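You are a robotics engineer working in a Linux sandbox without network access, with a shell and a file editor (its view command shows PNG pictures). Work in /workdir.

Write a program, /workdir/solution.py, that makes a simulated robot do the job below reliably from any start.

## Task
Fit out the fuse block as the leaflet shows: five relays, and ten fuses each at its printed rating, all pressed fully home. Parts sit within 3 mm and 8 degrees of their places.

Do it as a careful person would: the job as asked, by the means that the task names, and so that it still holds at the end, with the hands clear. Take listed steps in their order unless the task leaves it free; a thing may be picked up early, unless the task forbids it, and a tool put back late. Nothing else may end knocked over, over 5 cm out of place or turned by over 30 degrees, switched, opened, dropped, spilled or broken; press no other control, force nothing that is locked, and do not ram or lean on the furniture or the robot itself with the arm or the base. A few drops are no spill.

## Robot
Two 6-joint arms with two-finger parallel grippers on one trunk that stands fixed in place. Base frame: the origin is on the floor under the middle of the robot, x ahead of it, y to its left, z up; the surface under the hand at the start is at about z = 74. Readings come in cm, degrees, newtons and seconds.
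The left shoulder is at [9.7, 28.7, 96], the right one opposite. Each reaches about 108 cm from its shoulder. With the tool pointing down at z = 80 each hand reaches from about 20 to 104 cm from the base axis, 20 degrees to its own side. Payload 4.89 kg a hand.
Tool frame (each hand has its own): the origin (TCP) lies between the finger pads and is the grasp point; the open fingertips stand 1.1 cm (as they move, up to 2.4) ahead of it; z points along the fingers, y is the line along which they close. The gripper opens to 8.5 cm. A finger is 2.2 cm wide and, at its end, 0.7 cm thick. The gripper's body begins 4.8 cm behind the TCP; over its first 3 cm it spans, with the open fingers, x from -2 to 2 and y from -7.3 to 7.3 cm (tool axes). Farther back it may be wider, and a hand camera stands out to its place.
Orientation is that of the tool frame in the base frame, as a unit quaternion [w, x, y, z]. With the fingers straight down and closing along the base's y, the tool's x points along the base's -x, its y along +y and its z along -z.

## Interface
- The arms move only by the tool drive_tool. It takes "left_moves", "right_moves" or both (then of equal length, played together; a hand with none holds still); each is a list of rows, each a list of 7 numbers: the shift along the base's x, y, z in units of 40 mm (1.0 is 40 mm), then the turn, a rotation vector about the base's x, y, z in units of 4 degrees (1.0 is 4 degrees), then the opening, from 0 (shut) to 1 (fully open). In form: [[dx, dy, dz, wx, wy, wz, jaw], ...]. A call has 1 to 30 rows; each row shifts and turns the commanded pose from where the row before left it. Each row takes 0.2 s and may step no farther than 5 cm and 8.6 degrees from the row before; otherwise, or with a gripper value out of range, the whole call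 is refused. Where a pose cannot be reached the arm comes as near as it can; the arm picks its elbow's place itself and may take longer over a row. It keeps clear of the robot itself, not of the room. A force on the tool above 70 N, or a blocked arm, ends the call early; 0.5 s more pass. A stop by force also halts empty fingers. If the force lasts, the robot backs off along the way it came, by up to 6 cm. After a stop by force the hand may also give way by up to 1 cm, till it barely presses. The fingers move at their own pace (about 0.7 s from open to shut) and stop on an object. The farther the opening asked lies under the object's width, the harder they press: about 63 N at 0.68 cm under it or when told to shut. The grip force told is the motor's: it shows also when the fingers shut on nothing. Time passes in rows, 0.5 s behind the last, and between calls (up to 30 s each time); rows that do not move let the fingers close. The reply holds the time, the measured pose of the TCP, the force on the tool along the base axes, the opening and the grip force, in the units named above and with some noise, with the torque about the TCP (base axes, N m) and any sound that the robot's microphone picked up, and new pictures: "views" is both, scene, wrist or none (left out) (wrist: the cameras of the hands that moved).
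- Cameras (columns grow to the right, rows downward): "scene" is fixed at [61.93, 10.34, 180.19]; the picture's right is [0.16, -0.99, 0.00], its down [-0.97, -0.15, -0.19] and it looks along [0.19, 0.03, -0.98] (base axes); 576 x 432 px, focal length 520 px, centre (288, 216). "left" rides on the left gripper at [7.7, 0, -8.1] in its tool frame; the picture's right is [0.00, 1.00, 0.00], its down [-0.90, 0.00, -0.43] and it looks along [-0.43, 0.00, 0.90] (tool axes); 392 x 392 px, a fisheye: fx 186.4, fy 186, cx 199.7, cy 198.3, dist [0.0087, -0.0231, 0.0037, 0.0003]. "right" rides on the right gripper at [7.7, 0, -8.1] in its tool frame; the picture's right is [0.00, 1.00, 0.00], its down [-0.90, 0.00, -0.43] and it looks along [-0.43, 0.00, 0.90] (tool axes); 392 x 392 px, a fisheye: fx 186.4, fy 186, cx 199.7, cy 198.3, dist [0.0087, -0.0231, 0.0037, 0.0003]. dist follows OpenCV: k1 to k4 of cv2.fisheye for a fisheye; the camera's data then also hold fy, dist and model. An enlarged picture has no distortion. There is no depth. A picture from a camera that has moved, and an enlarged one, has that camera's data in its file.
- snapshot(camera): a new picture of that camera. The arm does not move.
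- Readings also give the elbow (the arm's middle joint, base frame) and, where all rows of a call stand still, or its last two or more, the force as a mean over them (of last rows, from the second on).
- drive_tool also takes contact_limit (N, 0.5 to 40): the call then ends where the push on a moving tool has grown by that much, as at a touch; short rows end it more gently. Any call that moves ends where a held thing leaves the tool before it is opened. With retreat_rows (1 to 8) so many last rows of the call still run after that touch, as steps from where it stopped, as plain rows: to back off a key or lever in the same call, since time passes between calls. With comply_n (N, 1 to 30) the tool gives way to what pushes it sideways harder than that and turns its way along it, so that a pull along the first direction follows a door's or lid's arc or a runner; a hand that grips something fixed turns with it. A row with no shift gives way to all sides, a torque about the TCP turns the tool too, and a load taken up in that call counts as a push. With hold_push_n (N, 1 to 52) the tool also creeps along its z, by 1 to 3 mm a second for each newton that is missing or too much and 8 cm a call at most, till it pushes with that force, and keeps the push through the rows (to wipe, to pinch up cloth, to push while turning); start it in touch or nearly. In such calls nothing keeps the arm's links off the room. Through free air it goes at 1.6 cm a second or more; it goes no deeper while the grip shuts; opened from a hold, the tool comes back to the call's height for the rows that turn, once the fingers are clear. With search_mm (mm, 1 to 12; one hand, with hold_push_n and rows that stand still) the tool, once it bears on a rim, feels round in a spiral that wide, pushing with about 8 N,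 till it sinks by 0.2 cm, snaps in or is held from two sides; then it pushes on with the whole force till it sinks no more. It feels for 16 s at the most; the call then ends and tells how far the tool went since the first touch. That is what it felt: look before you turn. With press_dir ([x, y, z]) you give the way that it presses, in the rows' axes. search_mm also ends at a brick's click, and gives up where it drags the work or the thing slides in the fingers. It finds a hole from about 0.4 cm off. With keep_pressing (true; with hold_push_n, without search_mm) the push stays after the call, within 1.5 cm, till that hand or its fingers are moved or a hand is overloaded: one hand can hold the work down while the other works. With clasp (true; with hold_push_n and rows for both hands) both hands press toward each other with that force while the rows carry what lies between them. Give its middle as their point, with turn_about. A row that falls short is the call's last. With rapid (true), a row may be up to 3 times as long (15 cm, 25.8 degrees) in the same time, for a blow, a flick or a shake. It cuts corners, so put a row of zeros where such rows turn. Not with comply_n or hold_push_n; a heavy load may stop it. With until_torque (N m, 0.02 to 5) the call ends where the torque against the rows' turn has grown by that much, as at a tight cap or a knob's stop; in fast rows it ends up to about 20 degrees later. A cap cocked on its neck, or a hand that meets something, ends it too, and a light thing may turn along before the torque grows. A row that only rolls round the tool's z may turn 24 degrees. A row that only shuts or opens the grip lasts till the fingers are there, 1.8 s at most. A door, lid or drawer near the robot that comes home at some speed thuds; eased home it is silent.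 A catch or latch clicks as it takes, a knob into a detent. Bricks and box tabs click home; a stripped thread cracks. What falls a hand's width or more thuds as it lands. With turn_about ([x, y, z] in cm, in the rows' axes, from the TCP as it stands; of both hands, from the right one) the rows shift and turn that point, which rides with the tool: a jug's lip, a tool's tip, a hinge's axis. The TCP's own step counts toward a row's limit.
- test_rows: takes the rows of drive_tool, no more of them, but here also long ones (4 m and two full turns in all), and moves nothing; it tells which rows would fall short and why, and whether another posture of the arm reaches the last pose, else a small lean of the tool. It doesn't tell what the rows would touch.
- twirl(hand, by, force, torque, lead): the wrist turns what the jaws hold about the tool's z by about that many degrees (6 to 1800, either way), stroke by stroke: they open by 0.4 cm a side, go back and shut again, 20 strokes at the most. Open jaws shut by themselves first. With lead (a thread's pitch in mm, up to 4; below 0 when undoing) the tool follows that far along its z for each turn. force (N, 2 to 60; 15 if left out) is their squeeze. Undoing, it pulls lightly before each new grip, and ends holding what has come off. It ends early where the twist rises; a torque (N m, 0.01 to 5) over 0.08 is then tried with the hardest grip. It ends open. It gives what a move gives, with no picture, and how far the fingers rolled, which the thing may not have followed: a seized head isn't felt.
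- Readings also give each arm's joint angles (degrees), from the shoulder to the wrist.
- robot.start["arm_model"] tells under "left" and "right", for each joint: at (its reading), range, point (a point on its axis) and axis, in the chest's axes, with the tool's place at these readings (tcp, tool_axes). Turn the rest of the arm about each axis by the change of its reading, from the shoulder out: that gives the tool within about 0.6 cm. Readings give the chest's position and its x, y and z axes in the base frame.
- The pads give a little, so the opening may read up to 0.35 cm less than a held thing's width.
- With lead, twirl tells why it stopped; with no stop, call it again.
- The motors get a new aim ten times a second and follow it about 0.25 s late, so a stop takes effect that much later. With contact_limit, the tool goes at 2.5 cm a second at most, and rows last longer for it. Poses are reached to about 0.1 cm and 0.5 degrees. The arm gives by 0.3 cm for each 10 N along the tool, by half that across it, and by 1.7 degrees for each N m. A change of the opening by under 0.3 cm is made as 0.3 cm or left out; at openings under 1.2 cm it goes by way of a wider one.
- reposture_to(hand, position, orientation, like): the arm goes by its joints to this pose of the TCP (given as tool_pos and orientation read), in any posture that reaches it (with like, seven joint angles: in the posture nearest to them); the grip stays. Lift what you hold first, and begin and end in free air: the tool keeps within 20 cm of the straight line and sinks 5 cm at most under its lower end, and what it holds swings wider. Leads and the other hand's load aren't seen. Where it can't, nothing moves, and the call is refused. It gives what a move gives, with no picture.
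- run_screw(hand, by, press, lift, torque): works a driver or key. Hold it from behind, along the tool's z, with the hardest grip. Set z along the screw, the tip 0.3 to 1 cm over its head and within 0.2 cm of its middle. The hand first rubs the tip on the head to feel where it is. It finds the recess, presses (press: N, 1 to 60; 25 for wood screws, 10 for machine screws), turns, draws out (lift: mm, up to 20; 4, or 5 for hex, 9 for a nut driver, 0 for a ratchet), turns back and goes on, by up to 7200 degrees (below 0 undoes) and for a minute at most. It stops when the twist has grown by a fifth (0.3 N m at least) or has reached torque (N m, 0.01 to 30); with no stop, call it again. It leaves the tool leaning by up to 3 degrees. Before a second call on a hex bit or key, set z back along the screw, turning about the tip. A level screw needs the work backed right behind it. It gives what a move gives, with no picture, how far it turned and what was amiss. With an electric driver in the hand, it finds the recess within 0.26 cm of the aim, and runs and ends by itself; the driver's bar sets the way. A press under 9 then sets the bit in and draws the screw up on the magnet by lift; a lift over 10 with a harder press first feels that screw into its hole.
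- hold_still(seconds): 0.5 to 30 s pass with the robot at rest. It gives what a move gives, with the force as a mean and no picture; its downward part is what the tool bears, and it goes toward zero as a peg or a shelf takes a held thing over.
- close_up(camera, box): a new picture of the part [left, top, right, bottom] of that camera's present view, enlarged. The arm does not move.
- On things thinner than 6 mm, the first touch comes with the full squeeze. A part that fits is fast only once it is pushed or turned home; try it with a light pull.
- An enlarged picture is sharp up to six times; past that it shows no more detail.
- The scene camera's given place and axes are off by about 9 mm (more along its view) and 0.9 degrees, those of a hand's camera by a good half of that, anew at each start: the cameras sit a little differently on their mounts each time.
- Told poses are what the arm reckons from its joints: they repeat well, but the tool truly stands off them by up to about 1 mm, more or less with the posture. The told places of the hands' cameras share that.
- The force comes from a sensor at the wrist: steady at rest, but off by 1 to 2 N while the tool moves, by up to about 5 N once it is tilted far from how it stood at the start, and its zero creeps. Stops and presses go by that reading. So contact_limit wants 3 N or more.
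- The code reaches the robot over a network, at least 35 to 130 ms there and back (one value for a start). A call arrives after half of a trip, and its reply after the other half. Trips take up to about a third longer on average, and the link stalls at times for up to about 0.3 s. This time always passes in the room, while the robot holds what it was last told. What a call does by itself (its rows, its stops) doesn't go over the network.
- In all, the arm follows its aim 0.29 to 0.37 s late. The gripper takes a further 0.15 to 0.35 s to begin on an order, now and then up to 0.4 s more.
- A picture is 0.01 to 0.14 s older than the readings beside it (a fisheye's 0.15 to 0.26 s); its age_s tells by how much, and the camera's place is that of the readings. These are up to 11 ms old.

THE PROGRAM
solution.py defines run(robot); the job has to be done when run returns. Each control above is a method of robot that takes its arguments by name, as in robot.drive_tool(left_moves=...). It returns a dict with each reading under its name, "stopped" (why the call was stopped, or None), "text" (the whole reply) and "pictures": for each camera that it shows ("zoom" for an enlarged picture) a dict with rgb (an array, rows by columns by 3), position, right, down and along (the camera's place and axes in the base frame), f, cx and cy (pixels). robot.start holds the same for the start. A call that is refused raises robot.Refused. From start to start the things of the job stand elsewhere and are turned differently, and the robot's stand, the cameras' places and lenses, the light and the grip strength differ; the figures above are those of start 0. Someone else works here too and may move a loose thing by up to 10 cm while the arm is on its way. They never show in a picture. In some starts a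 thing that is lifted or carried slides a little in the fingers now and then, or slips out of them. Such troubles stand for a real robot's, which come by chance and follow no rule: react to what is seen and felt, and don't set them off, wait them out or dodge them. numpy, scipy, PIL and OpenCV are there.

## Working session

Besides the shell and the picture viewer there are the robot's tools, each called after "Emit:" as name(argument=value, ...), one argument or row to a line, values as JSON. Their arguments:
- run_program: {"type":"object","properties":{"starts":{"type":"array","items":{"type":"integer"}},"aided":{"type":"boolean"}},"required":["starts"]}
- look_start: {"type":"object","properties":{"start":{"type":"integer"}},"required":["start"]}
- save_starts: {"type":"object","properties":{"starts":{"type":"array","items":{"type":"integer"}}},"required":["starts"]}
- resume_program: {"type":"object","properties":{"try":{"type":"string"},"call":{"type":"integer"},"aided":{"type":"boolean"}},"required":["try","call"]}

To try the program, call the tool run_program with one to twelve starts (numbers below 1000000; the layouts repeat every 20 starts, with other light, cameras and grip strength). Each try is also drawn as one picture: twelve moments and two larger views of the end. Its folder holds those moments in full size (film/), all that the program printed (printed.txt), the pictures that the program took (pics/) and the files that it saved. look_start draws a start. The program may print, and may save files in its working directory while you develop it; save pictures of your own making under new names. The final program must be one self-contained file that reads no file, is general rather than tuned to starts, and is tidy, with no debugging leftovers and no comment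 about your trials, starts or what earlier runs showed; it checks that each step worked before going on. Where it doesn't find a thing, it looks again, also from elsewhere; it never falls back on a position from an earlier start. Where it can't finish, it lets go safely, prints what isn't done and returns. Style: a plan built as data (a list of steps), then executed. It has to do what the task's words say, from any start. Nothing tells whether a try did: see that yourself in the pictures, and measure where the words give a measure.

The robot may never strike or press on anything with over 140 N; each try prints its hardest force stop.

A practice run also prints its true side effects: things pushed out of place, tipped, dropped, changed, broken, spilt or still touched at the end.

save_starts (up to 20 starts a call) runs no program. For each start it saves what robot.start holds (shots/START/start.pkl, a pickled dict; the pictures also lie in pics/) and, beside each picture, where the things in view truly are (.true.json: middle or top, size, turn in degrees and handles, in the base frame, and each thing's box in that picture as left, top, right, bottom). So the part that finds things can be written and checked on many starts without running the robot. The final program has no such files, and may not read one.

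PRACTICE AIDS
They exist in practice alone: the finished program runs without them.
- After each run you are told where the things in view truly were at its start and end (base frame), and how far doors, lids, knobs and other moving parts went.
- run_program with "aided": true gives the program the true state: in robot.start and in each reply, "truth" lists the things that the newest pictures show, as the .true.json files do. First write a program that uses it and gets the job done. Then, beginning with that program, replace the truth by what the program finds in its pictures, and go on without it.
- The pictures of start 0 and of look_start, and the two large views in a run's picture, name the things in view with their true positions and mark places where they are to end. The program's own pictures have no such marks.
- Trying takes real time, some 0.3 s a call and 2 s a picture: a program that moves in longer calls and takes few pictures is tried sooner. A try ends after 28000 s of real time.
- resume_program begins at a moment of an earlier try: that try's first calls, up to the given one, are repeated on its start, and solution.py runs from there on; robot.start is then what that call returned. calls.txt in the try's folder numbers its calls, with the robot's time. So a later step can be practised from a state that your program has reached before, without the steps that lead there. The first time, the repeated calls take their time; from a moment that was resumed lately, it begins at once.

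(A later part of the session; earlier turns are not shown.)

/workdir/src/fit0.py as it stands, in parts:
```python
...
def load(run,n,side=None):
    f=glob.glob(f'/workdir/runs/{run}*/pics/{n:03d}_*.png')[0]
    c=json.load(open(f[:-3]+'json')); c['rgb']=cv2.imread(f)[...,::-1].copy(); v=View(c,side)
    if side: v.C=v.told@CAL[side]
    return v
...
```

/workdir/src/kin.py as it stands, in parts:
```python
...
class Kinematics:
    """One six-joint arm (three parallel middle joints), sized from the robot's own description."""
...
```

```bash
cd /workdir && cat src/kin.py src/shapes.py
```

```text
import copy
import itertools

import cv2
import numpy as np
from scipy.optimize import least_squares
from scipy.spatial import ConvexHull
from scipy.spatial.transform import Rotation

# ---------------------------------------------------------------- poses (4x4, cm)

EX, EY, EZ = np.eye(3)
DOWN = np.diag([-1.0, 1.0, -1.0])


def unit(v):
    v = np.asarray(v, float)
    return v / np.linalg.norm(v)


def rot(axis, degrees):
    return cv2.Rodrigues(unit(axis) * np.radians(degrees))[0]


def pose(R=None, p=(0, 0, 0)):
    T = np.eye(4)
    if R is not None:
        T[:3, :3] = R
    T[:3, 3] = p
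    return T


def inv(T):
    return pose(T[:3, :3].T, -T[:3, :3].T @ T[:3, 3])


def apply(T, points):
    return np.asarray(points, float) @ T[:3, :3].T + T[:3, 3]


def shifted(T, d):
    return pose(T[:3, :3], T[:3, 3] + d)


def twist(v):
    """The pose of a shift (cm) and a rotation vector (rad)."""
    return pose(cv2.Rodrigues(np.asarray(v[3:6], float))[0], v[:3])


def rotvec(R):
    return Rotation.from_matrix(R).as_rotvec()


def gap(A, B):
    """Distance (cm) and angle (degrees) between two poses."""
    return np.linalg.norm(A[:3, 3] - B[:3, 3]), np.degrees(np.linalg.norm(rotvec(A[:3, :3] @ B[:3, :3].T)))


def wrap(a):
    return (a + 180.0) % 360.0 - 180.0


# ---------------------------------------------------------------- arm kinematics

class Kinematics:
    """One six-joint arm (three parallel middle joints), sized from the robot's own description."""

    def __init__(self, start, side):
        model = start["arm_model"][side]
        chest = pose(np.array(start["chest axes"]).T, start["chest position"])
        self.used = [i for i, a in enumerate(model["axis"]) if np.linalg.norm(a) > 0.5]
        self.limits = np.array(model["range"])[self.used]
        point = apply(chest, np.array(model["point"])[self.used])
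        lateral = unit(chest[:3, :3] @ model["axis"][self.used[1]])
        tool_z = unit(chest[:3, :3] @ model["tool_axes"][2])
        tcp = apply(chest, model["tcp"])
        wrist_axis = unit(chest[:3, :3] @ model["axis"][self.used[4]])

        def across(d):
            return np.linalg.norm(d - lateral * (d @ lateral))

        self.mirror = np.array([1.0, 1.0 if side == "right" else -1.0, 1.0])
        self.base = point[0]
        self.upper, self.fore = across(point[2] - point[1]), across(point[3] - point[2])
        self.offset = abs((point[4] - point[0]) @ lateral)
        self.wrist = abs((tcp - point[4]) @ wrist_axis)
        self.hand = (tcp - point[4]) @ tool_z

    def fk(self, q):
        """Tool poses (n, 4, 4) for joint angles (n, 6)."""
        q = np.radians(np.atleast_2d(q))
        pitch = q[:, 1] + q[:, 2] - q[:, 3]
        swing = Rotation.from_euler("z", q[:, :1]).as_matrix()
        R = swing @ Rotation.from_euler("YXZ", np.c_[pitch, np.pi / 2 - q[:, 4], -q[:, 5]]).as_matrix() @ DOWN
        R = R * self.mirror[:, None] * self.mirror
        T = np.tile(np.eye(4), (len(q), 1, 1))
        T[:, :3, :3] = R
        T[:, :3, 3] = self.joints(np.degrees(q))[:, -1] + self.hand * R[:, :, 2]
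        return T

    def joints(self, q):
        """Elbow, first, second and third wrist joint (n, 4, 3)."""
        q = np.radians(np.atleast_2d(q))
        a, b, pitch = q[:, 1], q[:, 1] + q[:, 2], q[:, 1] + q[:, 2] - q[:, 3]
        zero = np.zeros(len(q))
        elbow = self.upper * np.c_[np.sin(a), zero, np.cos(a)]
        first = elbow + self.fore * np.c_[np.sin(b), zero, np.cos(b)]
        second = first + self.offset * EY
        third = second + self.wrist * np.c_[np.cos(pitch), zero, -np.sin(pitch)]
        swing = Rotation.from_euler("z", q[:, :1]).as_matrix()
        local = np.stack([elbow, first, second, third], 1)
        return self.base + np.einsum("nij,nkj->nki", swing, local) * self.mirror

    def ik(self, T):
        """Elbow-up joint angles (n, 6) for tool poses, and how far each stays from the arm's limits (degrees)."""
        T = np.asarray(T).reshape(-1, 4, 4)
        R = T[:, :3, :3] * self.mirror[:, None] * self.mirror
        w = (T[:, :3, 3] - self.hand * T[:, :3, 2] - self.base) * self.mirror
        radius = np.maximum(np.hypot(w[:, 0], w[:, 1]), self.offset + 1e-3)
        swing = np.arctan2(w[:, 1], w[:, 0]) - np.arcsin(self.offset / radius)
        M = Rotation.from_euler("z", -swing[:, None]).as_matrix() @ R @ DOWN
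        pitch = np.arctan2(M[:, 0, 2], M[:, 2, 2])
        lean = np.arcsin(np.clip(-M[:, 1, 2], -1, 1))
        roll = np.arctan2(M[:, 1, 0], M[:, 1, 1])
        r = np.sqrt(radius ** 2 - self.offset ** 2) - self.wrist * np.cos(pitch)
        h = w[:, 2] + self.wrist * np.sin(pitch)
        bend = np.arccos(np.clip((r * r + h * h - self.upper ** 2 - self.fore ** 2) / (2 * self.upper * self.fore), -1, 1))
        lift = np.arctan2(r, h) - np.arctan2(self.fore * np.sin(bend), self.upper + self.fore * np.cos(bend))
        q = np.degrees(np.c_[swing, lift, bend, lift + bend - pitch, np.pi / 2 - lean, -roll])
        room = np.minimum(q - self.limits[:, 0], self.limits[:, 1] - q).min(1)
        return q, np.minimum(room, 75.0 - np.abs(q[:, 4] - 90.0))
from kin import *  # build: drop

# ---------------------------------------------------------------- shapes (cm)

CORNERS = np.array(list(itertools.product((1.0, -1.0), repeat=3)))


def cuboid(low, high, bevel=0.0):
    middle, half = np.add(high, low) / 2, np.subtract(high, low) / 2
    if not bevel:
        return middle + CORNERS * half
    return middle + np.concatenate([CORNERS * (half - bevel * (1 - e)) for e in np.eye(3)])


def blade(x, y, half_width, length, turn=0.0):
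    outline = ((half_width, 0.0), (half_width, 0.15 - length), (half_width - 0.12, -length))
    corners = [(s * a, t * 0.04, z) for a, z in outline for s in (1, -1) for t in (1, -1)]
    return apply(pose(rot(EZ, turn), (x, y, 0)), corners)


def drum(*rings):
    angles = np.radians(np.arange(0, 360, 10))
    return np.array([(r * np.cos(a), r * np.sin(a), z) for r, z in rings for a in angles])


def marks(points, tangents):
    """Edge rows for lines on an upward face that is brighter to the right of each tangent."""
    up = np.tile(EZ, (len(points), 1))
    return np.c_[points, tangents, up, up, np.ones(len(points))]


def hollow(x, y, half_x, half_y, step=0.2):
    """Edge rows for the rim of a dark rectangle in the face z = 0."""
    points, tangents = [], []
    for tangent, length, away in ((EX, half_x, half_y), (EY, half_y, half_x), (-EX, half_x, half_y), (-EY, half_y, half_x)):
        n = max(1, int(2 * length / step) - 1)
        for t in np.linspace(-length, length, n + 2)[1:-1]:
            points.append(np.array([x, y, 0.0]) + t * tangent + away * np.cross(tangent, EZ))
            tangents.append(tangent)
    return marks(np.array(points), np.array(tangents))


class Shape:
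    """Convex solids (the body, then the metal pins) and points along their edges.

    An edge row holds a point, the tangent, the normals of the two faces that meet there, and whether the
    way of the contrast is known.
    """

    def __init__(self, body, pins=(), extra=(), step=0.16):
        self.body, self.pins = list(body), list(pins)
        self.planes, rows = [], list(extra)
        for corners in self.body + self.pins:
            hull = ConvexHull(corners)
            self.planes.append(np.unique(hull.equations.round(5), axis=0))
            normals = hull.equations[:, :3]
            for face, k in itertools.product(range(len(normals)), range(3)):
                other = hull.neighbors[face, k]
                a, b = corners[np.delete(hull.simplices[face], k)]
                length = np.linalg.norm(b - a)
                if other > face and normals[face] @ normals[other] < 0.9999 and length > 0.17:
                    n = max(1, int(length / step))
                    points = a + (b - a) * (np.arange(n)[:, None] + 0.5) / n
                    rows.append(np.c_[points, np.tile(np.r_[(b - a) / length, normals[face], normals[other], 0], (n, 1))])
        self.edges = np.concatenate(rows)
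        self.corners = np.concatenate(self.body + self.pins)
        self.middle = (self.corners.max(0) + self.corners.min(0)) / 2

    def printed(self, rows):
        other = copy.copy(self)
        other.edges = np.concatenate([self.edges, rows])
        return other

    def seen_edges(self, T, eye, blinds=()):
        """The edge rows that an eye sees of the shape at T, past the boxes given."""
        local = apply(inv(T), eye)
        e = self.edges
        a, b = ((local - e[:, :3]) * e[:, 6:9]).sum(1), ((local - e[:, :3]) * e[:, 9:12]).sum(1)
        sharp = ((e[:, 6:9] * e[:, 9:12]).sum(1) < 0.8) | (e[:, 12] != 0)
        e = e[(np.maximum(a, b) > 0) & (sharp | (a * b < 0))]
        for planes in self.planes:
            e = e[~behind(e[:, :3], local, planes, -0.012)]
        for box in blinds:
            e = e[~behind(apply(T, e[:, :3]), eye, box.planes(), 0.05)]
        return e


def behind(points, eye, planes, grow=0.0):
    """Which points a convex solid hides from an eye."""
    a = points @ planes[:, :3].T + planes[:, 3] - grow
    b = planes[:, :3] @ eye + planes[:, 3] - grow
    t = a / (a - b + 1e-12)
    enter, leave = np.where(a > b, t, 0.0).max(1, initial=0.0), np.where(a <= b, t, 1.0).min(1, initial=1.0)
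    return enter < leave


class Box:
    """A box in a frame, with the room that the hand should leave round it."""

    def __init__(self, frame, low, high, berth=0.0):
        self.T = frame @ pose(p=np.add(high, low) / 2)
        self.half = np.abs(np.subtract(high, low)) / 2
        self.berth = berth

    def moved(self, T):
        return Box(T @ self.T, -self.half, self.half, self.berth)

    def corners(self):
        return apply(self.T, CORNERS * self.half)

    def planes(self):
        normals = np.r_[self.T[:3, :3].T, -self.T[:3, :3].T]
        return np.c_[normals, -normals @ self.T[:3, 3] - np.tile(self.half, 2)]

    def skin(self, step):
        """Points on the box's faces."""
        axes = [np.linspace(-h, h, int(np.ceil(2 * h / step)) + 1) for h in self.half]
        grid = np.stack(np.meshgrid(*axes), -1).reshape(-1, 3)
        return apply(self.T, grid[np.isclose(np.abs(grid), self.half).any(1)])


# ---------------------------------------------------------------- the parts; z = 0 is the face that seats

FUSE = Shape([cuboid((-1.35, -0.39, 0), (1.35, 0.39, 1.92)), cuboid((-1.46, -0.44, 1.92), (1.46, 0.44, 2.15))],
             [blade(x, 0, 0.405, 1.28) for x in (0.815, -0.815)], step=0.12)
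RELAY_PINS = ((0, 0.84, 0), (0, -0.84, 0), (0.84, 0, 90), (-0.7, 0, 0))
CUBE = Shape([cuboid((-1.4, -1.4, 0), (1.4, 1.4, 2.6), 0.15)], [blade(x, y, 0.32, 1.1, turn) for x, y, turn in RELAY_PINS])
CAN = Shape([drum((1.46, 0.3), (1.46, 2.95), (1.42, 3.1), (1.3, 3.2)), drum((1.52, 0), (1.52, 0.3))],
            [blade(x, y, 0.32, 1.1, turn) for x, y, turn in RELAY_PINS[:3]])

# ---------------------------------------------------------------- the fixtures; z = 0 is the top face

BLOCK_HEIGHT, RACK_HEIGHT = 4.38, 1.73
RACK_OFFSET = 29.2
FUSE_SEATS = [(-2.2, (4.5 - i) * 2.6) for i in range(10)]
RELAY_SEATS = [(3.4, (2 - i) * 5.2) for i in range(5)]
HOLDER_SLOTS = [(x, (2.5 - i) * 2.6) for x in (2.5, -2.5) for i in range(6)]
TRAY_POCKETS = [(x, (1 - i) * 5.0) for x in (2.5, -2.5) for i in range(3)]

BLOCK_RIMS = [hollow(x + dx, y, 0.538, 0.197) for x, y in FUSE_SEATS for dx in (0.81, -0.81)] + [
    hollow(x + dx, y + dy, *((0.197, 0.452) if turn else (0.452, 0.197))) for x, y in RELAY_SEATS for dx, dy, turn in RELAY_PINS]
BLOCK_OUTLINE = Shape([cuboid((-6.1, -14.1, -4.1), (6.1, 14.1, 0))], step=0.4)
BLOCK = Shape([cuboid((-6.1, -14.1, -4.1), (6.1, 14.1, 0))], extra=BLOCK_RIMS, step=100)
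HOLDER = Shape([cuboid((-4.65, -7.9, -1.45), (4.65, 7.9, 0))], extra=[hollow(x, y, 1.31, 0.15) for x, y in HOLDER_SLOTS], step=0.5)
TRAY = Shape([cuboid((-4.8, -7.45, -1.45), (4.8, 7.45, 0))], extra=[hollow(x, y, 1.13, 1.05, 0.3) for x, y in TRAY_POCKETS], step=0.5)

LEAFLET_SIZE, LEAFLET_SLOPE = (42.0, 29.7), 64.0


def leaflet_board(length):
    """The lowest part of the leaflet's board; the origin is the middle of the edge that it stands on."""
    return apply(pose(rot(EY, -LEAFLET_SLOPE)), cuboid((0, -LEAFLET_SIZE[0] / 2, -0.05), (length, LEAFLET_SIZE[0] / 2, 0)))


LEAFLET = Shape([leaflet_board(LEAFLET_SIZE[1])], step=0.7)

# ---------------------------------------------------------------- the gripper, in the tool's frame

FULL_OPENING = 8.55
PAD_HALF_WIDTH = 1.1


def fingertip(opening):
    """How far the fingertips stand ahead of the TCP."""
    return np.sqrt(5.715 ** 2 - (opening / 2 - 0.5) ** 2) - 3.2


def finger_boxes(opening):
    tip, y, frame = fingertip(opening), opening / 2, np.eye(4)
    boxes = []
    for s in (1, -1):
        boxes += [Box(frame, (-PAD_HALF_WIDTH, s * y, tip - 3.75), (PAD_HALF_WIDTH, s * (y + 0.75), tip)),
                  Box(frame, (-0.75, s * (y + 0.75), tip - 4.0), (0.75, s * (y + 1.35), tip - 0.65)),
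                  Box(frame, (-1.5, s * (y + 0.1), tip - 5.4), (1.5, s * (y + 3.15), tip - 3.9))]
    return boxes


def palm_boxes(opening):
    span, frame = min(7.6, 5.9 + opening / 3), np.eye(4)
    return [Box(frame, (-2.0, -(span + opening / 2 + 3.1) / 2, -5.2), (2.0, (span + opening / 2 + 3.1) / 2, -4.8)),
            Box(frame, (-2.0, -span, -10.2), (2.0, span, -5.2))] + [
            Box(frame, (-2.0, s * (opening / 2 - 0.5) / 2, -4.8), (2.0, s * (opening / 2 + 4.2), fingertip(opening) - 5.4)) for s in (1, -1)]


WRIST_BOXES = [Box(pose(rot(EY, -25), (8.0, 0, -10.1)), (-1.5, -1.4, -1.3), (1.5, 1.4, 1.3)),
               Box(pose(rot(EY, -25), (5.2, 0, -11.7)), (-1.8, -0.7, -0.5), (1.8, 0.7, 0.5)),
               Box(np.eye(4), (-5.6, -2.0, -12.2), (-3.2, 2.0, -8.3))]
```

```bash
cd /workdir && cat src/vision.py src/dev.py
```

```text
from shapes import *  # build: drop

# ---------------------------------------------------------------- pictures


def camera_pose(picture):
    axes = np.c_[picture["right"], picture["down"], picture["along"]]
    return pose(Rotation.from_matrix(axes).as_matrix(), picture["position"])


def project(lens, local):
    """Array indices (column, row) of points given in a camera's frame."""
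    xy, z = local[..., :2], local[..., 2:]
    if lens.get("model") == "fisheye":
        r = np.linalg.norm(xy, axis=-1, keepdims=True) + 1e-9
        angle = np.minimum(np.arctan2(r, z), 1.6)
        xy = xy / r * angle * (1 + sum(k * angle ** (2 * i + 2) for i, k in enumerate(lens["dist"])))
    else:
        xy = xy / np.maximum(z, 0.1)
    return xy * (lens["f"], lens.get("fy", lens["f"])) + (lens["cx"] - 0.5, lens["cy"] - 0.5)


class View:
    """A picture, its camera's pose, and the boxes of the hand that carries the camera."""

    def __init__(self, picture, T, hand_boxes=(), inside=None):
        self.lens = picture
        self.rgb = np.asarray(picture["rgb"], np.float32)
        self.smooth = cv2.GaussianBlur(self.rgb, (0, 0), 0.7)
        self.T, self.eye = T, T[:3, 3]
        self.hand_boxes = list(hand_boxes)
        self.inside = np.ones(self.rgb.shape[:2], np.uint8) if inside is None else inside

    def pixel(self, points):
        return project(self.lens, apply(inv(self.T), points))

    def sample(self, pixels, image=None):
        grid = pixels.reshape(len(pixels), -1, 2).astype(np.float32)
        out = cv2.remap(self.smooth if image is None else image, grid[..., 0], grid[..., 1], cv2.INTER_LINEAR)
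        return out.reshape(pixels.shape[:-1] + out.shape[2:])

    def scale(self, point):
        """Pixels per cm across the line of sight at a point."""
        side = unit(np.cross(point - self.eye, self.T[:3, 1]))
        return np.linalg.norm(np.subtract(*self.pixel([point, point + 0.1 * side]))) * 10

    def square_on(self, frame, half, step):
        """The picture as a camera in the same place would take it that faced the xy plane of a frame."""
        nx, ny = (int(h / step) for h in np.broadcast_to(half, 2))
        x, y = np.meshgrid(np.arange(-nx, nx + 1) * step, np.arange(ny, -ny - 1, -1) * step)
        pixels = self.pixel(apply(frame, np.stack([x, y, 0 * x], -1)))
        blur = 0.45 * step * self.scale(frame[:3, 3])
        source = cv2.GaussianBlur(self.rgb, (0, 0), blur) if blur > 0.5 else self.rgb
        inside = self.sample(pixels, self.inside * np.float32(1)) > 0.99
        eye = apply(inv(frame), self.eye)
        lens = dict(rgb=self.sample(pixels, source), f=eye[2] / step, cx=nx + 0.5 + eye[0] / step, cy=ny + 0.5 - eye[1] / step)
        return View(lens, pose(frame[:3, :3] * (1, -1, -1), self.eye), self.hand_boxes, inside.astype(np.uint8))

    def on_plane(self, pixels, point, normal=EZ):
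        """Where the rays of a plain picture's pixels meet a plane."""
        xy = (np.asarray(pixels, float) + 0.5 - (self.lens["cx"], self.lens["cy"])) / self.lens["f"]
        rays = np.concatenate([xy, np.ones_like(xy[..., :1])], -1) @ self.T[:3, :3].T
        return self.eye + rays * (((point - self.eye) @ normal) / (rays @ normal))[..., None]

    def cover(self, solids, grow=0):
        """Mask of a plain picture's pixels that the solids (each a set of corners) cover."""
        mask = np.zeros(self.inside.shape, np.uint8)
        for corners in solids:
            local = apply(inv(self.T), corners)
            near, far = local[local[:, 2] < 0.5], local[local[:, 2] >= 0.5]
            if len(far):
                cuts = [a + (b - a) * (0.5 - a[2]) / (b[2] - a[2]) for a in near for b in far]
                hull = cv2.convexHull(project(self.lens, np.array([*far, *cuts])).astype(np.float32))
                cv2.fillConvexPoly(mask, np.round(hull * 4).astype(np.int32), 1, shift=2)
        if grow:
            mask = cv2.dilate(mask, cv2.getStructuringElement(cv2.MORPH_ELLIPSE, (2 * grow + 1, 2 * grow + 1)))
        return mask > 0

    def free(self, boxes=(), grow=2):
        """Mask of the pixels that show neither the hand nor any of the boxes."""
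        return (self.inside > 0) & ~self.cover([box.corners() for box in self.hand_boxes + list(boxes)], grow)


# ---------------------------------------------------------------- fitting a shape to a picture's edges


def edge_pixels(view, T, edges):
    """The pixels of edge rows, and the unit normals there (toward the brighter side, where that is known)."""
    at = view.pixel(apply(T, edges[:, :3]))
    along = view.pixel(apply(T, edges[:, :3] + 0.01 * edges[:, 3:6])) - at
    along /= np.linalg.norm(along, axis=1, keepdims=True) + 1e-12
    return at, along[:, ::-1] * (-1, 1)


def nearest_edges(view, at, normals, signed, reach):
    """How far along each normal the likeliest edge lies, and how much it is to be trusted."""
    offsets = np.arange(-reach - 1, reach + 1.01, 0.5)
    line = at[:, None] + offsets[:, None] * normals[:, None]
    along = normals[:, None, ::-1] * (1, -1)
    profile = sum(view.sample(line + k * along) for k in (-1.2, 0, 1.2)) / 3
    rise = profile[:, 2:] - profile[:, :-2]
    slope = np.where(signed[:, None], rise.mean(2), np.sqrt((rise ** 2).mean(2)))
    before, here, after = slope[:, :-2], slope[:, 1:-1], slope[:, 2:]
    offsets = offsets[2:-2]
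    merit = (here >= after) * (here > before) * (here > 1.2) * np.sqrt(np.abs(here)) * np.exp(-(offsets / reach) ** 2)
    i, k = np.arange(len(at)), merit.argmax(1)
    bend = np.minimum(before[i, k] - 2 * here[i, k] + after[i, k], -1e-6)
    found = merit[i, k] > 0
    offset = np.where(found, offsets[k] + 0.25 * (before[i, k] - after[i, k]) / bend, 0.0)
    return offset, found * np.minimum(1.0, here[i, k] / 5)


def fit_pose(view, shape, T, spread, blinds=(), reach=0.15, frame=None):
    """Moves a shape's pose till its edges lie on the picture's.

    spread gives the expected error along (cm) and about (degrees) the axes of a frame; reach is how far
    off (cm) the edges may be at first. Returns the pose and the share of the edges that agree with it.
    """
    frame = pose(p=apply(T, shape.middle)) if frame is None else frame
    prior = np.diag(np.r_[spread[:3], np.radians(spread[3:])] ** -2.0)
    local, x = inv(frame) @ T, np.zeros(6)
    scale = view.scale(frame[:3, 3])
    finest = max(1.5, 0.035 * scale)
    size = np.array(view.inside.shape[::-1])
    for turn, wide in enumerate(np.r_[np.geomspace(max(finest, reach * scale), finest, 6), finest]):
        T = frame @ twist(x) @ local
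        if turn % 3 == 0:
            edges = shape.seen_edges(T, view.eye, view.hand_boxes + list(blinds))
            at = view.pixel(apply(T, edges[:, :3]))
            edges = edges[((at > wide + 2) & (at < size - wide - 3)).all(1)]
        if len(edges) < 15:
            return T, 0.0
        at, normals = edge_pixels(view, T, edges)
        offset, trust = nearest_edges(view, at, normals, edges[:, 12] != 0, wide)
        J = np.stack([((view.pixel(apply(frame @ twist(x + 1e-5 * e) @ local, edges[:, :3])) - at) * normals).sum(1) / 1e-5
                      for e in np.eye(6)], 1)
        step = np.zeros(6)
        for _ in range(6):
            miss = offset - J @ step
            weight = trust / (1 + (3 * miss / wide) ** 2) ** 2 / (0.7 * wide) ** 2
            step = np.linalg.solve(J.T @ (weight[:, None] * J) + prior, J.T @ (weight * offset) - prior @ x)
        x = x + step
    return frame @ twist(x) @ local, float(np.mean(trust * (np.abs(miss) < 0.6 * finest)))


def edge_field(flat):
    """Per pixel the doubled angle of the edge there, as a vector that is near 1 long on a clear edge."""
    image = np.log(flat.smooth + 25)
    gx, gy = cv2.Sobel(image, cv2.CV_32F, 1, 0) / 8, cv2.Sobel(image, cv2.CV_32F, 0, 1) / 8
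    xx, yy, xy = (gx * gx).mean(2), (gy * gy).mean(2), (gx * gy).mean(2)
    return np.stack([xx - yy, 2 * xy], -1) / (xx + yy + 0.04 ** 2)[..., None]


def search(flat, shape, poses, radius, body=None, pins=None, blinds=()):
    """Slides a shape over a square-on picture, from each of the poses, and ranks the best place of each.

    body and pins are maps (-1 to 1) of how much each pixel looks like these. Returns (score, pose) pairs.
    """
    free = flat.free(blinds) & (cv2.erode(flat.inside, np.ones((5, 5), np.uint8)) > 0)
    blank = np.zeros(free.shape, np.float32)
    maps = np.dstack([edge_field(flat), blank if body is None else body, blank if pins is None else pins])
    maps = (maps * free[..., None]).astype(np.float32)
    normal, results = flat.T[:3, 2], []
    for T in poses:
        middle = apply(T, shape.middle)
        slide = max(1, int(radius * flat.scale(middle)))
        edges = shape.seen_edges(T, flat.eye)
        at, normals = edge_pixels(flat, T, edges)
        at = np.round(at).astype(int)
        shown = ((at >= 0) & (at < free.shape[::-1])).all(1)
        if shown.sum() < 15:
            continue
        at, normals = at[shown], normals[shown]
        template = np.zeros(maps.shape, np.float32)
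        doubled = np.c_[normals[:, 0] ** 2 - normals[:, 1] ** 2, 2 * normals[:, 0] * normals[:, 1]]
        np.add.at(template[..., :2], (at[:, 1], at[:, 0]), doubled / len(at))
        solid = flat.cover([apply(T, c) for c in shape.body])
        metal = flat.cover([apply(T, c) for c in shape.pins]) & ~solid
        rim = (cv2.dilate(solid.astype(np.uint8), np.ones((7, 7), np.uint8)) > 0) & ~solid & ~metal
        template[..., 2] = 0.6 * solid / max(1, solid.sum()) - 0.4 * rim / max(1, rim.sum())
        template[..., 3] = 0.4 * metal / max(1, metal.sum(), 0.08 * solid.sum())
        x, y, w, h = cv2.boundingRect(template.any(2).astype(np.uint8))
        window = cv2.copyMakeBorder(maps, slide, slide, slide, slide, cv2.BORDER_CONSTANT)[y:y + h + 2 * slide, x:x + w + 2 * slide]
        _, score, _, best = cv2.minMaxLoc(cv2.matchTemplate(window, template[y:y + h, x:x + w], cv2.TM_CCORR))
        place = flat.on_plane(flat.pixel(middle) + np.subtract(best, slide), middle, normal)
        results.append((score, shifted(T, place - middle)))
    return sorted(results, key=lambda result: -result[0])


def learn_print(flat, z, region, light, count):
    """Edge rows of the lettering within a region of a picture that is square-on to a shape's upward face."""
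    grey = flat.smooth.mean(2)
    low, high = np.percentile(grey[region], (2, 98))
    ink = (grey > (low + high) / 2) if light else (grey < (low + high) / 2)
    gx, gy = cv2.Sobel(grey, cv2.CV_32F, 1, 0) / 8, cv2.Sobel(grey, cv2.CV_32F, 0, 1) / 8
    slope = np.hypot(gx, gy)
    border = ink & (cv2.erode(ink.astype(np.uint8), np.ones((3, 3), np.uint8)) == 0)
    rows, columns = np.nonzero(border & region & (slope > 2))
    pick = np.unique(np.linspace(0, len(rows) - 1, count).astype(int)) if len(rows) else []
    rows, columns = rows[pick], columns[pick]
    if not len(rows):
        return np.zeros((0, 13))
    at = np.c_[columns, rows].astype(float)
    normals = np.c_[gx[rows, columns], gy[rows, columns]] / slope[rows, columns, None]
    offset, trust = nearest_edges(flat, at, normals, np.ones(len(at), bool), 2.5)
    step = z[1]
    xy = (at + offset[:, None] * normals - (np.array(grey.shape[::-1]) - 1) / 2) * (step, -step)
    return marks(np.c_[xy, np.full(len(xy), z[0])], np.c_[normals[:, ::-1], np.zeros(len(xy))])[trust > 0]
"""development helpers (not part of the final program)"""
import pickle, os
from kin import *
np.set_printoptions(precision=3,suppress=True,linewidth=200)
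def quat2R(q): return Rotation.from_quat([q[1],q[2],q[3],q[0]]).as_matrix()
class Rec:
    def __init__(s,robot):
        s.robot=robot; s.start=robot.start; s.Refused=robot.Refused; s.log=[]; s.last=robot.start
    def __getattr__(s,n):
        f=getattr(s.robot,n)
        def g(**kw):
            r=f(**kw); s.log.append((n,kw,r))
            if 'left_tool_pos' in r: s.last=r
            return r
        return g
    def save(s):
        pickle.dump((s.start,s.log),open('log.pkl','wb'))
def fish_px(c,P):
    d=np.asarray(P,float)-c['position']; x,y,z=d@c['right'],d@c['down'],d@c['along']
    if c.get('model')!='fisheye': return np.array([c['cx']+c['f']*x/z,c['cy']+c['f']*y/z])
    r=np.hypot(x,y); t=np.arctan2(r,z); k=c['dist']; td=t*(1+k[0]*t**2+k[1]*t**4+k[2]*t**6+k[3]*t**8)
    return np.array([c['cx']+c['f']*td*x/max(r,1e-9),c['cy']+c['fy']*td*y/max(r,1e-9)])
class H:
    def __init__(s,rb,side):
        s.rb=rb; s.side=side; s.K=Kinematics(rb.start,side); s.jaw=1.0
        s.c0=rb.start['pictures'].get(side); s.cmd=s.T
        s.X=pose(np.c_[[0,1,0],[-.9037,0,-.4282],[-.4282,0,.9037]],[7.69,-.08,-8.29])
    @property
    def T(s): r=s.rb.last; return pose(quat2R(r[s.side+'_orientation']),r[s.side+'_tool_pos'])
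    @property
    def q(s): return np.array(s.rb.last[s.side+'_joint angles'])[s.K.used]
    def rows(s,Ts,T0=None):
        T0=s.cmd; out=[]
        for T in Ts:
            out.append(list((T[:3,3]-T0[:3,3])/4)+list(np.degrees(rotvec(T[:3,:3]@T0[:3,:3].T))/4)+[s.jaw]); T0=T
        return out
    def send(s,rows,**kw):
        for i in range(0,len(rows),30):
            r=s.rb.drive_tool(**{s.side+'_moves':[[float(x) for x in row] for row in rows[i:i+30]]},**kw)
            for row in rows[i:i+30]: s.cmd=pose(cv2.Rodrigues(np.radians(4*np.array(row[3:6],float)))[0]@s.cmd[:3,:3],s.cmd[:3,3]+4*np.array(row[:3]))
            if r['stopped'] or 'hold_push_n' in kw: s.cmd=pose(s.cmd[:3,:3],s.T[:3,3])
            if r['stopped']: print('STOP',r['stopped'][:150]); break
        return r
    def line(s,T,step=3.5,still=0,**kw):
        T0=s.cmd; d,a=gap(T,T0); n=int(max(1,np.ceil(d/step),np.ceil(a/7))); w=rotvec(T[:3,:3]@T0[:3,:3].T)
        Ts=[pose(cv2.Rodrigues(w*i/n)[0]@T0[:3,:3],T0[:3,3]+(T[:3,3]-T0[:3,3])*i/n) for i in range(1,n+1)]+[T]*still
        return s.send(s.rows(Ts),**kw)
    def go(s,T,still=1,**kw):
        q1,room=s.K.ik(T); assert room[0]>1,(q1,room)
        q0=s.q
        for n in range(1,200):
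            Ts=s.K.fk(q0+(q1[0]-q0)*np.linspace(0,1,n+1)[:,None])
            g=np.array([gap(a,b) for a,b in zip(Ts[1:],Ts[:-1])])
            if g[:,0].max()<4 and g[:,1].max()<7.5: break
        Ts=list(Ts[1:-1])+[T]*(1+still)
        return s.send(s.rows(Ts),**kw)
    def grip(s,w,n=1):
        s.jaw=float(np.clip(w/8.5,0,1)); return s.send([[0]*6+[s.jaw]]*n)
    def zoom(s,P,half):
        C=s.T@s.X; c=dict(s.c0,position=C[:3,3],right=C[:3,0],down=C[:3,1],along=C[:3,2])
        u=fish_px(c,P); h=max(33,half/np.linalg.norm(np.asarray(P)-C[:3,3])*186)
        box=[int(round(x)) for x in np.clip([u[0]-h,u[1]-h,u[0]+h,u[1]+h],0,392)]
        return s.rb.close_up(camera=s.side,box=box)['pictures']['zoom']
    def aim(s,R,P,dist,off=10):
        """tool pose of orientation R whose camera sees P at dist, off degrees toward the fingers"""
        d=R@rot(EY,-(25.35+off))@EZ
        return pose(R,np.asarray(P)-dist*d-R@s.X[:3,3])
    def show(s,tag,T=None):
        r=s.rb.last; e='' if T is None else ('err',s.T[:3,3]-T[:3,3],np.degrees(rotvec(s.T[:3,:3]@T[:3,:3].T)))
        print(tag,r['clock'],s.T[:3,3],'F',r[s.side+'_force'],'M',r[s.side+'_torque'],'w',r[s.side+'_width'],r[s.side+'_gripper_force'],*e,r.get('heard',''))

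def tip(w): return 1.1+np.sqrt(5.715**2-(w/2-.5)**2)-4.3
def at(Rm,p,w): return pose(Rm,np.array(p)-tip(w)*Rm[:,2])
```

```bash
cd /workdir && ls shots/0 shots/0/* v pics start0/pics | head -120; cat shots/3/pics/000_scene.true.json | head -c 3500; cat t.py; cat solution.py; cat mont.py
```

```text
shots/0/start.pkl

pics:

shots/0:
pics
start.pkl

shots/0/pics:
000_left.json
000_left.png
000_left.true.json
000_right.json
000_right.png
000_right.true.json
000_scene.json
000_scene.png
000_scene.true.json

start0/pics:
000_left.json
000_left.png
000_right.json
000_right.png
000_scene.json
000_scene.png

v:
a.png
b.png
ba0.pkl
cal0.pkl
m0.png
m1.png
m2.png
m3.png
rel.pkl
s0.png
{"time_s": 0.0, "things": [{"name": "green fuse", "centre": [84.0, 15.5, 76.2], "size": [0.9, 2.9, 3.4], "yaw": -90.0, "tilt": 0, "foot_top_z": [74.5, 78.0], "box": [168, 139, 180, 156]}, {"name": "red fuse", "centre": [65.3, 15.2, 74.4], "size": [0.9, 2.9, 3.4], "yaw": 69.0, "tilt": 88, "foot_top_z": [73.9, 74.9], "box": [119, 222, 140, 243]}, {"name": "yellow fuse", "centre": [89.5, 6.2, 74.4], "size": [0.9, 2.9, 3.4], "yaw": 97.0, "tilt": 88, "foot_top_z": [73.9, 74.9], "box": [220, 142, 240, 159]}, {"name": "blue fuse", "centre": [67.4, 4.1, 74.4], "size": [0.9, 2.9, 3.4], "yaw": 95.0, "tilt": 88, "foot_top_z": [73.9, 74.9], "box": [173, 239, 195, 258]}, {"name": "orange fuse", "centre": [84.0, 20.7, 76.2], "size": [0.9, 2.9, 3.4], "yaw": -90.0, "tilt": 0, "foot_top_z": [74.5, 78.0], "box": [145, 128, 158, 145]}, {"name": "yellow fuse", "centre": [79.0, 18.1, 76.2], "size": [0.9, 2.9, 3.4], "yaw": -90.0, "tilt": 0, "foot_top_z": [74.5, 78.0], "box": [143, 154, 156, 171]}, {"name": "green fuse", "centre": [79.0, 12.9, 76.2], "size": [0.9, 2.9, 3.4], "yaw": -90.0, "tilt": 0, "foot_top_z": [74.5,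 78.0], "box": [166, 165, 178, 182]}, {"name": "orange fuse", "centre": [83.9, 4.1, 74.6], "size": [0.9, 2.9, 3.4], "yaw": -99.0, "tilt": 85, "foot_top_z": [73.8, 75.4], "box": [218, 166, 234, 185]}, {"name": "blue fuse", "centre": [99.5, 1.4, 74.4], "size": [0.9, 2.9, 3.4], "yaw": -115.0, "tilt": 88, "foot_top_z": [73.9, 74.9], "box": [262, 109, 282, 129]}, {"name": "red fuse", "centre": [84.0, 18.1, 76.2], "size": [0.9, 2.9, 3.4], "yaw": -90.0, "tilt": 0, "foot_top_z": [74.5, 78.0], "box": [156, 133, 169, 151]}, {"name": "black relay", "centre": [84.0, -44.2, 76.5], "size": [2.8, 2.8, 3.7], "yaw": -90.0, "tilt": 0, "foot_top_z": [74.7, 78.4], "box": [443, 271, 465, 292]}, {"name": "blue relay", "centre": [61.1, -37.3, 75.4], "size": [2.8, 2.8, 3.7], "yaw": -91.0, "tilt": 90, "foot_top_z": [74.0, 76.8], "box": [354, 367, 379, 390]}, {"name": "round flasher relay", "centre": [82.2, -32.9, 75.5], "size": [3.0, 3.0, 4.3], "yaw": -19.0, "tilt": 91, "foot_top_z": [73.9, 77.1], "box": [382, 252, 405, 276]}, {"name": "grey relay", "centre": [66.5, -30.5, 75.4], "size": [2.8, 2.8, 3.7], "yaw": -14.0, "tilt": 90, "foot_top_z": [74.0, 76.8], "box": [332, 323, 355, 347]}, {"name": "black relay", "centre": [70.2, -41.9, 75.4], "size": [2.8, 2.8, 3.7], "yaw": -130.0, "tilt": 90, "foot_top_z": [74.0, 76.8], "box": [398, 332, 421, 357]}, {"name": "purple fuse", "centre": [79.0, 20.7, 76.2], "size": [0.9, 2.9, 3.4], "yaw": -90.0, "tilt": 0, "foot_top_z": [74.5, 78.0], "box": [132, 148, 145, 166]}]}import sys,time; sys.path.insert(0,'src')
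import fit0
from vision import *
import pickle,json
np.set_printoptions(precision=3,suppress=True,linewidth=200)
def darkness(flat):
    g=np.log(flat.smooth.max(2)+10); ref=np.median(g[flat.inside>0])
    return np.clip((ref-g-0.35)*4,-1,1)
for k in range(20):
    s=pickle.load(open(f'shots/{k}/start.pkl','rb')); c=s['pictures']['scene']
    pur=[t for n in ('scene','left') for t in json.load(open(f'shots/{k}/pics/000_{n}.true.json'))['things'] if t['name']=='purple fuse'][0]['centre']
    v=View(c,camera_pose(c)); t=time.time()
    F=pose(p=(75,0,74+BLOCK_HEIGHT)); flat=v.square_on(F,(52,60),.4)
    r=search(flat,BLOCK_OUTLINE,[F@pose(rot(EZ,a)) for a in range(-40,41,4)],38,darkness(flat))
    print(k,round(r[0][0],2),r[0][1][:3,3]-(np.array(pur)+[2.45,-35.7,2.2]),np.degrees(rotvec(r[0][1][:3,:3]))[2].round(),round(time.time()-t,1))
import sys; sys.path.insert(0,'/workdir/src')
from dev import *
def slant(z,a):
    tz=-z*np.cos(np.radians(a))-EZ*np.sin(np.radians(a)); ty=unit(np.cross(EZ,z)); tx=np.cross(ty,tz)
    if tx[2]<0: tx,ty=-tx,-ty
    return np.c_[tx,ty,tz]
def run(robot):
  rb=Rec(robot); L=H(rb,'left'); R=H(rb,'right')
  def steps(h,d,n,tag):
      for i in range(n):
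          h.send([list(np.array(d)/4)+[0,0,0,h.jaw],[0]*6+[h.jaw],[0]*6+[h.jaw]]); h.show(tag)
  try:
    A=pose(DOWN,[80,30,90]); 
    for d in ([0,0,3],[0,0,3],[0,0,3],[2,0,0],[2,0,0],[0,2,0],[0,0,.5],[0,0,.5],[0,0,.1],[0,0,.1]):
        L.line(shifted(A,d)); L.line(A); print(d,L.T[:3,3]-A[:3,3])
    # lying green fuse into the holder
    z=unit([-0.192,0.981,0]); Rm=slant(z,35); corner=np.array([77.39,37.25,74.05])+1.9*z
    T=at(Rm,corner+1.1*Rm[:,0],2.9); L.grip(4); L.go(shifted(T,[0,0,5])); L.line(T); L.show('at',T); L.grip(0); L.show('shut',T)
    G=inv(L.T)@pose(np.c_[Rm[:,1],np.cross(z,Rm[:,1]),z],[77.39,37.25,74.33])
    L.line(shifted(L.T,[0,0,8])); L.zoom(apply(L.T@G,[0,0,.5]),3); L.go(shifted(L.T,[0,0,6]))
    for s in (0,180):
        T=pose(rot(EZ,s),[88.87,27.65,75.65])@inv(G)
        if T[1,2]>0: break
    L.go(shifted(T,[0,0,14])); L.line(shifted(T,[0,0,1.6])); L.show('over',T); L.zoom(apply(L.T@G,[0,0,0]),3)
    steps(L,[0,0,-.25],6,'in'); L.zoom(apply(L.T@G,[0,0,0]),3); L.grip(4.2); L.line(shifted(L.cmd,[0,-3,4])); L.zoom([88.9,27.7,77],3)
    L.go(pose(DOWN,[60,40,100]))
    # relays stood on the bench
    for name,o,z,H_,spot in (('grey',[73.078,-1.788,75.38],unit([.824,.567,0]),2.6,[62,-20]),('fl',[97.16,-10.94,75.5],unit([-.817,-.575,0]),3.2,[62,-30])):
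        o=np.array(o)
        if name=='grey':
            # turn it first
            ty=unit(np.cross(EZ,z)); Rm=np.c_[np.cross(ty,-EZ),ty,-EZ]
            if Rm[0,0]>0: Rm=Rm@rot(EZ,180)
            T=at(Rm,o+1.3*z-.5*EZ,2.8); R.grip(4.5); R.go(shifted(T,[0,0,6])); R.line(T); R.grip(0); R.show('shut',T); R.zoom(o,3); R.line(shifted(T,[0,0,5]))
            M=pose(rot(EZ,-125),[68,-10,o[2]+.1])@pose(None,-o); T=M@T; R.go(shifted(T,[0,0,4])); R.line(T); R.show('down',T); R.grip(4.5); R.line(shifted(T,[0,0,7]))
            o=apply(M,o)-.1*EZ; z=M[:3,:3]@z; R.zoom(o,3)
        Rm=slant(z,38); T=at(Rm,o+(H_-1.7)*z-.2*EZ+.3*Rm[:,0],2.8); R.grip(4.6); R.go(shifted(T,[0,0,14])); R.line(shifted(T,[0,0,4])); R.line(T); R.show('at',T); R.grip(0); R.show('shut',T); R.zoom(o,3)
        G=inv(R.T)@pose(np.c_[Rm[:,1],np.cross(z,Rm[:,1]),z],o)
        R.line(shifted(T,[0,0,15])); R.zoom(apply(R.T@G,[0,0,1]),3)
        for s in range(0,360,30):
            T=pose(rot(EZ,s),spot+[75.1])@inv(G)
            if T[1,2]>.55: break
        R.go(shifted(T,[0,0,15])); R.line(shifted(T,[0,0,.6])); R.zoom(apply(R.T@G,[0,0,1]),3); R.line(shifted(T,[0,0,-.4]),step=.1,contact_limit=3); R.show('touch',T)
        R.grip(4.6); R.line(shifted(R.cmd,[0,-3,5])); R.zoom(spot+[76.5],3)
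        R.go(R.aim(rot(EY,25)@DOWN,spot+[77],17,0)); R.zoom(spot+[77.5],2.5); R.go(R.aim(DOWN,spot+[77],17,10)); R.zoom(spot+[77.5],2.5)
    # black relay from the tray
    T=at(DOWN,[83.95,-24.16,78.35-1.5],2.8); R.grip(3.7); R.go(shifted(T,[0,0,6])); R.line(T); R.show('at',T); R.grip(0); R.zoom([84,-24.2,77],3); R.line(shifted(T,[0,0,.5])); R.show('lift'); R.line(shifted(T,[0,0,9]))
    T=at(DOWN,[89.83,5.04-10.4,78.4+2.6-1.5],2.8); R.go(shifted(T,[0,0,4])); R.line(shifted(T,[0,0,1.5])); R.show('over',T); R.zoom([89.8,-5.4,80.5],3)
    steps(R,[0,0,-.3],3,'in')
    R.send([[0]*6+[0]]*15,hold_push_n=45); R.show('push',T); print(rb.last['text'][-400:])
    R.grip(3.7); R.show('open',T); R.line(shifted(R.T,[0,0,6])); R.zoom([89.8,-5.4,80],3)
  finally: rb.save()
import sys
from PIL import Image, ImageDraw
def mont(files,out,cols=3,scale=1.0,label=True):
    ims=[Image.open(f).convert('RGB') for f in files]
    ims=[i.resize((int(i.width*scale),int(i.height*scale)),Image.LANCZOS) for i in ims]
    w=max(i.width for i in ims);h=max(i.height for i in ims)
    M=Image.new('RGB',(w*cols,h*((len(ims)+cols-1)//cols)))
    for k,i in enumerate(ims):
        if label: ImageDraw.Draw(i).text((2,2),files[k].split('/')[-1],fill=(255,0,255))
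        M.paste(i,((k%cols)*w,(k//cols)*h))
    M.save(out)
if __name__=='__main__':
    mont(sys.argv[4:],sys.argv[1],int(sys.argv[2]),float(sys.argv[3]))
```

View /workdir/start0/pics/000_scene.png

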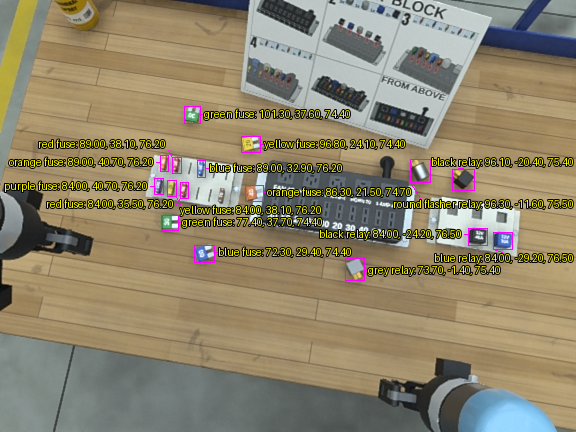

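```bash
cd /workdir && cat > t.py <<'E'
import sys; sys.path.insert(0,'src')
from vision import *
import pickle,json
np.set_printoptions(precision=2,suppress=True,linewidth=200)
s=pickle.load(open('shots/0/start.pkl','rb'))
K=Kinematics(s,'left'); print(K.base,K.upper,K.fore,K.offset,K.wrist,K.hand,K.limits.T)
print({k:(v if k!='rgb' else v.shape) for k,v in s['pictures']['left'].items()})
print(s.keys())
for k in range(20):
    s=pickle.load(open(f'shots/{k}/start.pkl','rb'))
    th=[t for n in ('scene','left','right') for t in json.load(open(f'shots/{k}/pics/000_{n}.true.json'))['things']]
    pur=[t for t in th if t['name']=='purple fuse'][0]['centre']
    print(k,np.array(pur)+[2.45,-35.7,2.2],s['left_tool_pos'],s['right_tool_pos'],list(s['pictures']),np.array(s['pictures']['scene']['position']),s['pictures']['left']['f'])
st,log=pickle.load(open('runs/006_start0/log.pkl','rb'))
for n,kw,r in log:
    if r.get('stopped'): print(r['stopped'])
print(log[-1][2].keys()); z=[r for n,kw,r in log if n=='close_up'][0]; print(z.keys(),{k:(v if k!='rgb' else v.shape) for k,v in z['pictures']['zoom'].items()})
E
python t.py; python mont.py v/a.png 4 0.6 shots/{1,5,9,13}/pics/000_scene.png shots/{1,5,9,13}/pics/000_left.png shots/{1,5,9,13}/pics/000_right.png
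```

```text
[ 5.99 42.   96.  ] 42.50333560447685 39.19954291377135 13.397072579199683 9.995225800478098 24.20588035070019 [[-170.  -95.    2.  -66. -170. -175.]
 [ 170.  112.  164.  273.  170.  175.]]
{'position': array([ 59.45,  44.87, 115.68]), 'right': array([0., 1., 0.]), 'down': array([ 0.9 , -0.  ,  0.43]), 'along': array([ 0.43,  0.  , -0.9 ]), 'f': 186.4, 'cx': 199.7, 'cy': 198.3, 'fy': 186.0, 'dist': array([ 0.01, -0.02,  0.  ,  0.  ]), 'model': 'fisheye', 'age_s': 0.197, 'rgb': (392, 392, 3)}
dict_keys(['stopped', 'text', 'clock', 'left_tool_pos', 'left_orientation', 'left_force', 'left_torque', 'left_width', 'left_gripper_force', 'left_joint angles', 'left_elbow', 'right_tool_pos', 'right_orientation', 'right_force', 'right_torque', 'right_width', 'right_gripper_force', 'right_joint angles', 'right_elbow', 'chest position', 'chest axes', 'pictures', 'arm_model'])
0 [86.45  5.   78.4 ] [67.13, 44.9, 107.39] [55.07, -10.37, 103.98] ['scene', 'right', 'left'] [ 61.93  10.34 180.19] 186.4
1 [71.45  0.   78.4 ] [54.42, 44.41, 102.26] [55.82, -5.46, 104.93] ['scene', 'right', 'left'] [ 18.92 -67.82 151.06] 186.4
2 [ 71.45 -10.    78.4 ] [55.63, 35.91, 100.88] [66.42, -27.6, 107.32] ['scene', 'right', 'left'] [ 43.37  -2.02 179.09] 186.4
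3 [ 81.45 -15.    78.4 ] [62.0, 25.68, 105.24] [52.11, -20.62, 103.51] ['scene', 'right', 'left'] [ 52.33 -27.26 177.87] 186.4
4 [71.45  5.   78.4 ] [48.8, 37.04, 107.84] [55.05, -10.57, 101.68] ['scene', 'right', 'left'] [ 35.54  23.09 184.01] 186.4
5 [66.45  5.   78.4 ] [48.13, 39.55, 107.11] [55.89, -3.78, 108.38] ['scene', 'right', 'left'] [ 36.24  26.96 175.09] 186.4
6 [ 71.45 -15.    78.4 ] [68.58, 30.08, 100.06] [59.89, -16.67, 108.88] ['scene', 'right', 'left'] [ 42.59  10.94 175.43] 186.4
7 [81.45  0.   78.4 ] [54.22, 31.44, 104.13] [54.17, -14.34, 106.02] ['scene', 'right', 'left'] [ 41.33  70.12 190.01] 186.4
8 [61.45  0.   78.4 ] [63.64, 43.98, 102.53] [55.73, -6.0, 107.62] ['scene', 'right', 'left'] [ 33.19 -61.72 145.72] 186.4
9 [71.45 -5.   78.4 ] [67.57, 37.95, 99.72] [54.71, -12.24, 102.16] ['scene', 'right', 'left'] [ 51.45 -16.26 177.08] 186.4
10 [66.45 -5.   78.4 ] [57.76, 37.84, 107.61] [54.78, -11.92, 99.74] ['scene', 'right', 'left'] [ 35.97  27.   185.59] 186.4
11 [ 71.45 -15.    78.4 ] [69.7, 35.36, 105.08] [67.86, -30.01, 104.57] ['scene', 'right', 'left'] [ 46.77   8.05 180.81] 186.4
12 [ 81.45 -10.    78.4 ] [69.99, 33.95, 105.13] [56.57, -17.91, 103.61] ['scene', 'right', 'left'] [ 47.54 -14.67 177.58] 186.4
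13 [ 86.45 -10.    78.4 ] [57.93, 25.67, 106.49] [62.95, -30.26, 109.32] ['scene', 'right', 'left'] [ 52.39 -10.89 183.5 ] 186.4
14 [71.45 -5.   78.4 ] [66.5, 41.05, 105.23] [64.97, -10.86, 99.54] ['scene', 'right', 'left'] [ 34.29  56.68 157.34] 186.4
15 [81.45  0.   78.4 ] [57.54, 34.76, 106.32] [54.85, -11.46, 100.67] ['scene', 'right', 'left'] [ 56.    -9.02 178.05] 186.4
16 [66.45 -5.   78.4 ] [58.98, 37.0, 99.96] [60.35, -14.87, 102.93] ['scene', 'right', 'left'] [ 29.81  -4.91 187.63] 186.4
17 [66.45 -5.   78.4 ] [55.63, 40.07, 102.8] [62.27, -20.28, 107.68] ['scene', 'right', 'left'] [  4.01 -60.94 138.2 ] 186.4
18 [66.45  0.   78.4 ] [65.51, 38.53, 103.92] [58.57, -16.82, 103.11] ['scene', 'right', 'left'] [ 33.51  21.2  180.35] 186.4
19 [76.45  5.   78.4 ] [44.97, 42.98, 104.79] [55.91, -3.88, 106.69] ['scene', 'right', 'left'] [ 39.26 -65.2  146.13] 186.4
stopped in row 9 (right hand): the force on the tool changed by as much as was asked; the commanded pose now lies on the row's line, as far along as the tool got
stopped in row 8 (right hand): the force on the tool changed by as much as was asked; the commanded pose now lies on the row's line, as far along as the tool got
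dict_keys(['stopped', 'text', 'clock', 'left_tool_pos', 'left_orientation', 'left_force', 'left_torque', 'left_width', 'left_gripper_force', 'left_joint angles', 'left_elbow', 'right_tool_pos', 'right_orientation', 'right_force', 'right_torque', 'right_width', 'right_gripper_force', 'right_joint angles', 'right_elbow', "right joints allow a turn about the tool's z of", 'chest position', 'chest axes', 'pictures'])
dict_keys(['stopped', 'text', '4.62 times; it has an f, cx and cy of its own', 'pictures']) {'position': array([76.33, 42.78, 95.39]), 'right': array([-0.98, -0.19,  0.  ]), 'down': array([-0.17,  0.85, -0.49]), 'along': array([ 0.09, -0.48, -0.87]), 'f': 861.5, 'cx': 189.2, 'cy': 63.0, 'age_s': 0.214, 'rgb': (392, 392, 3)}
```

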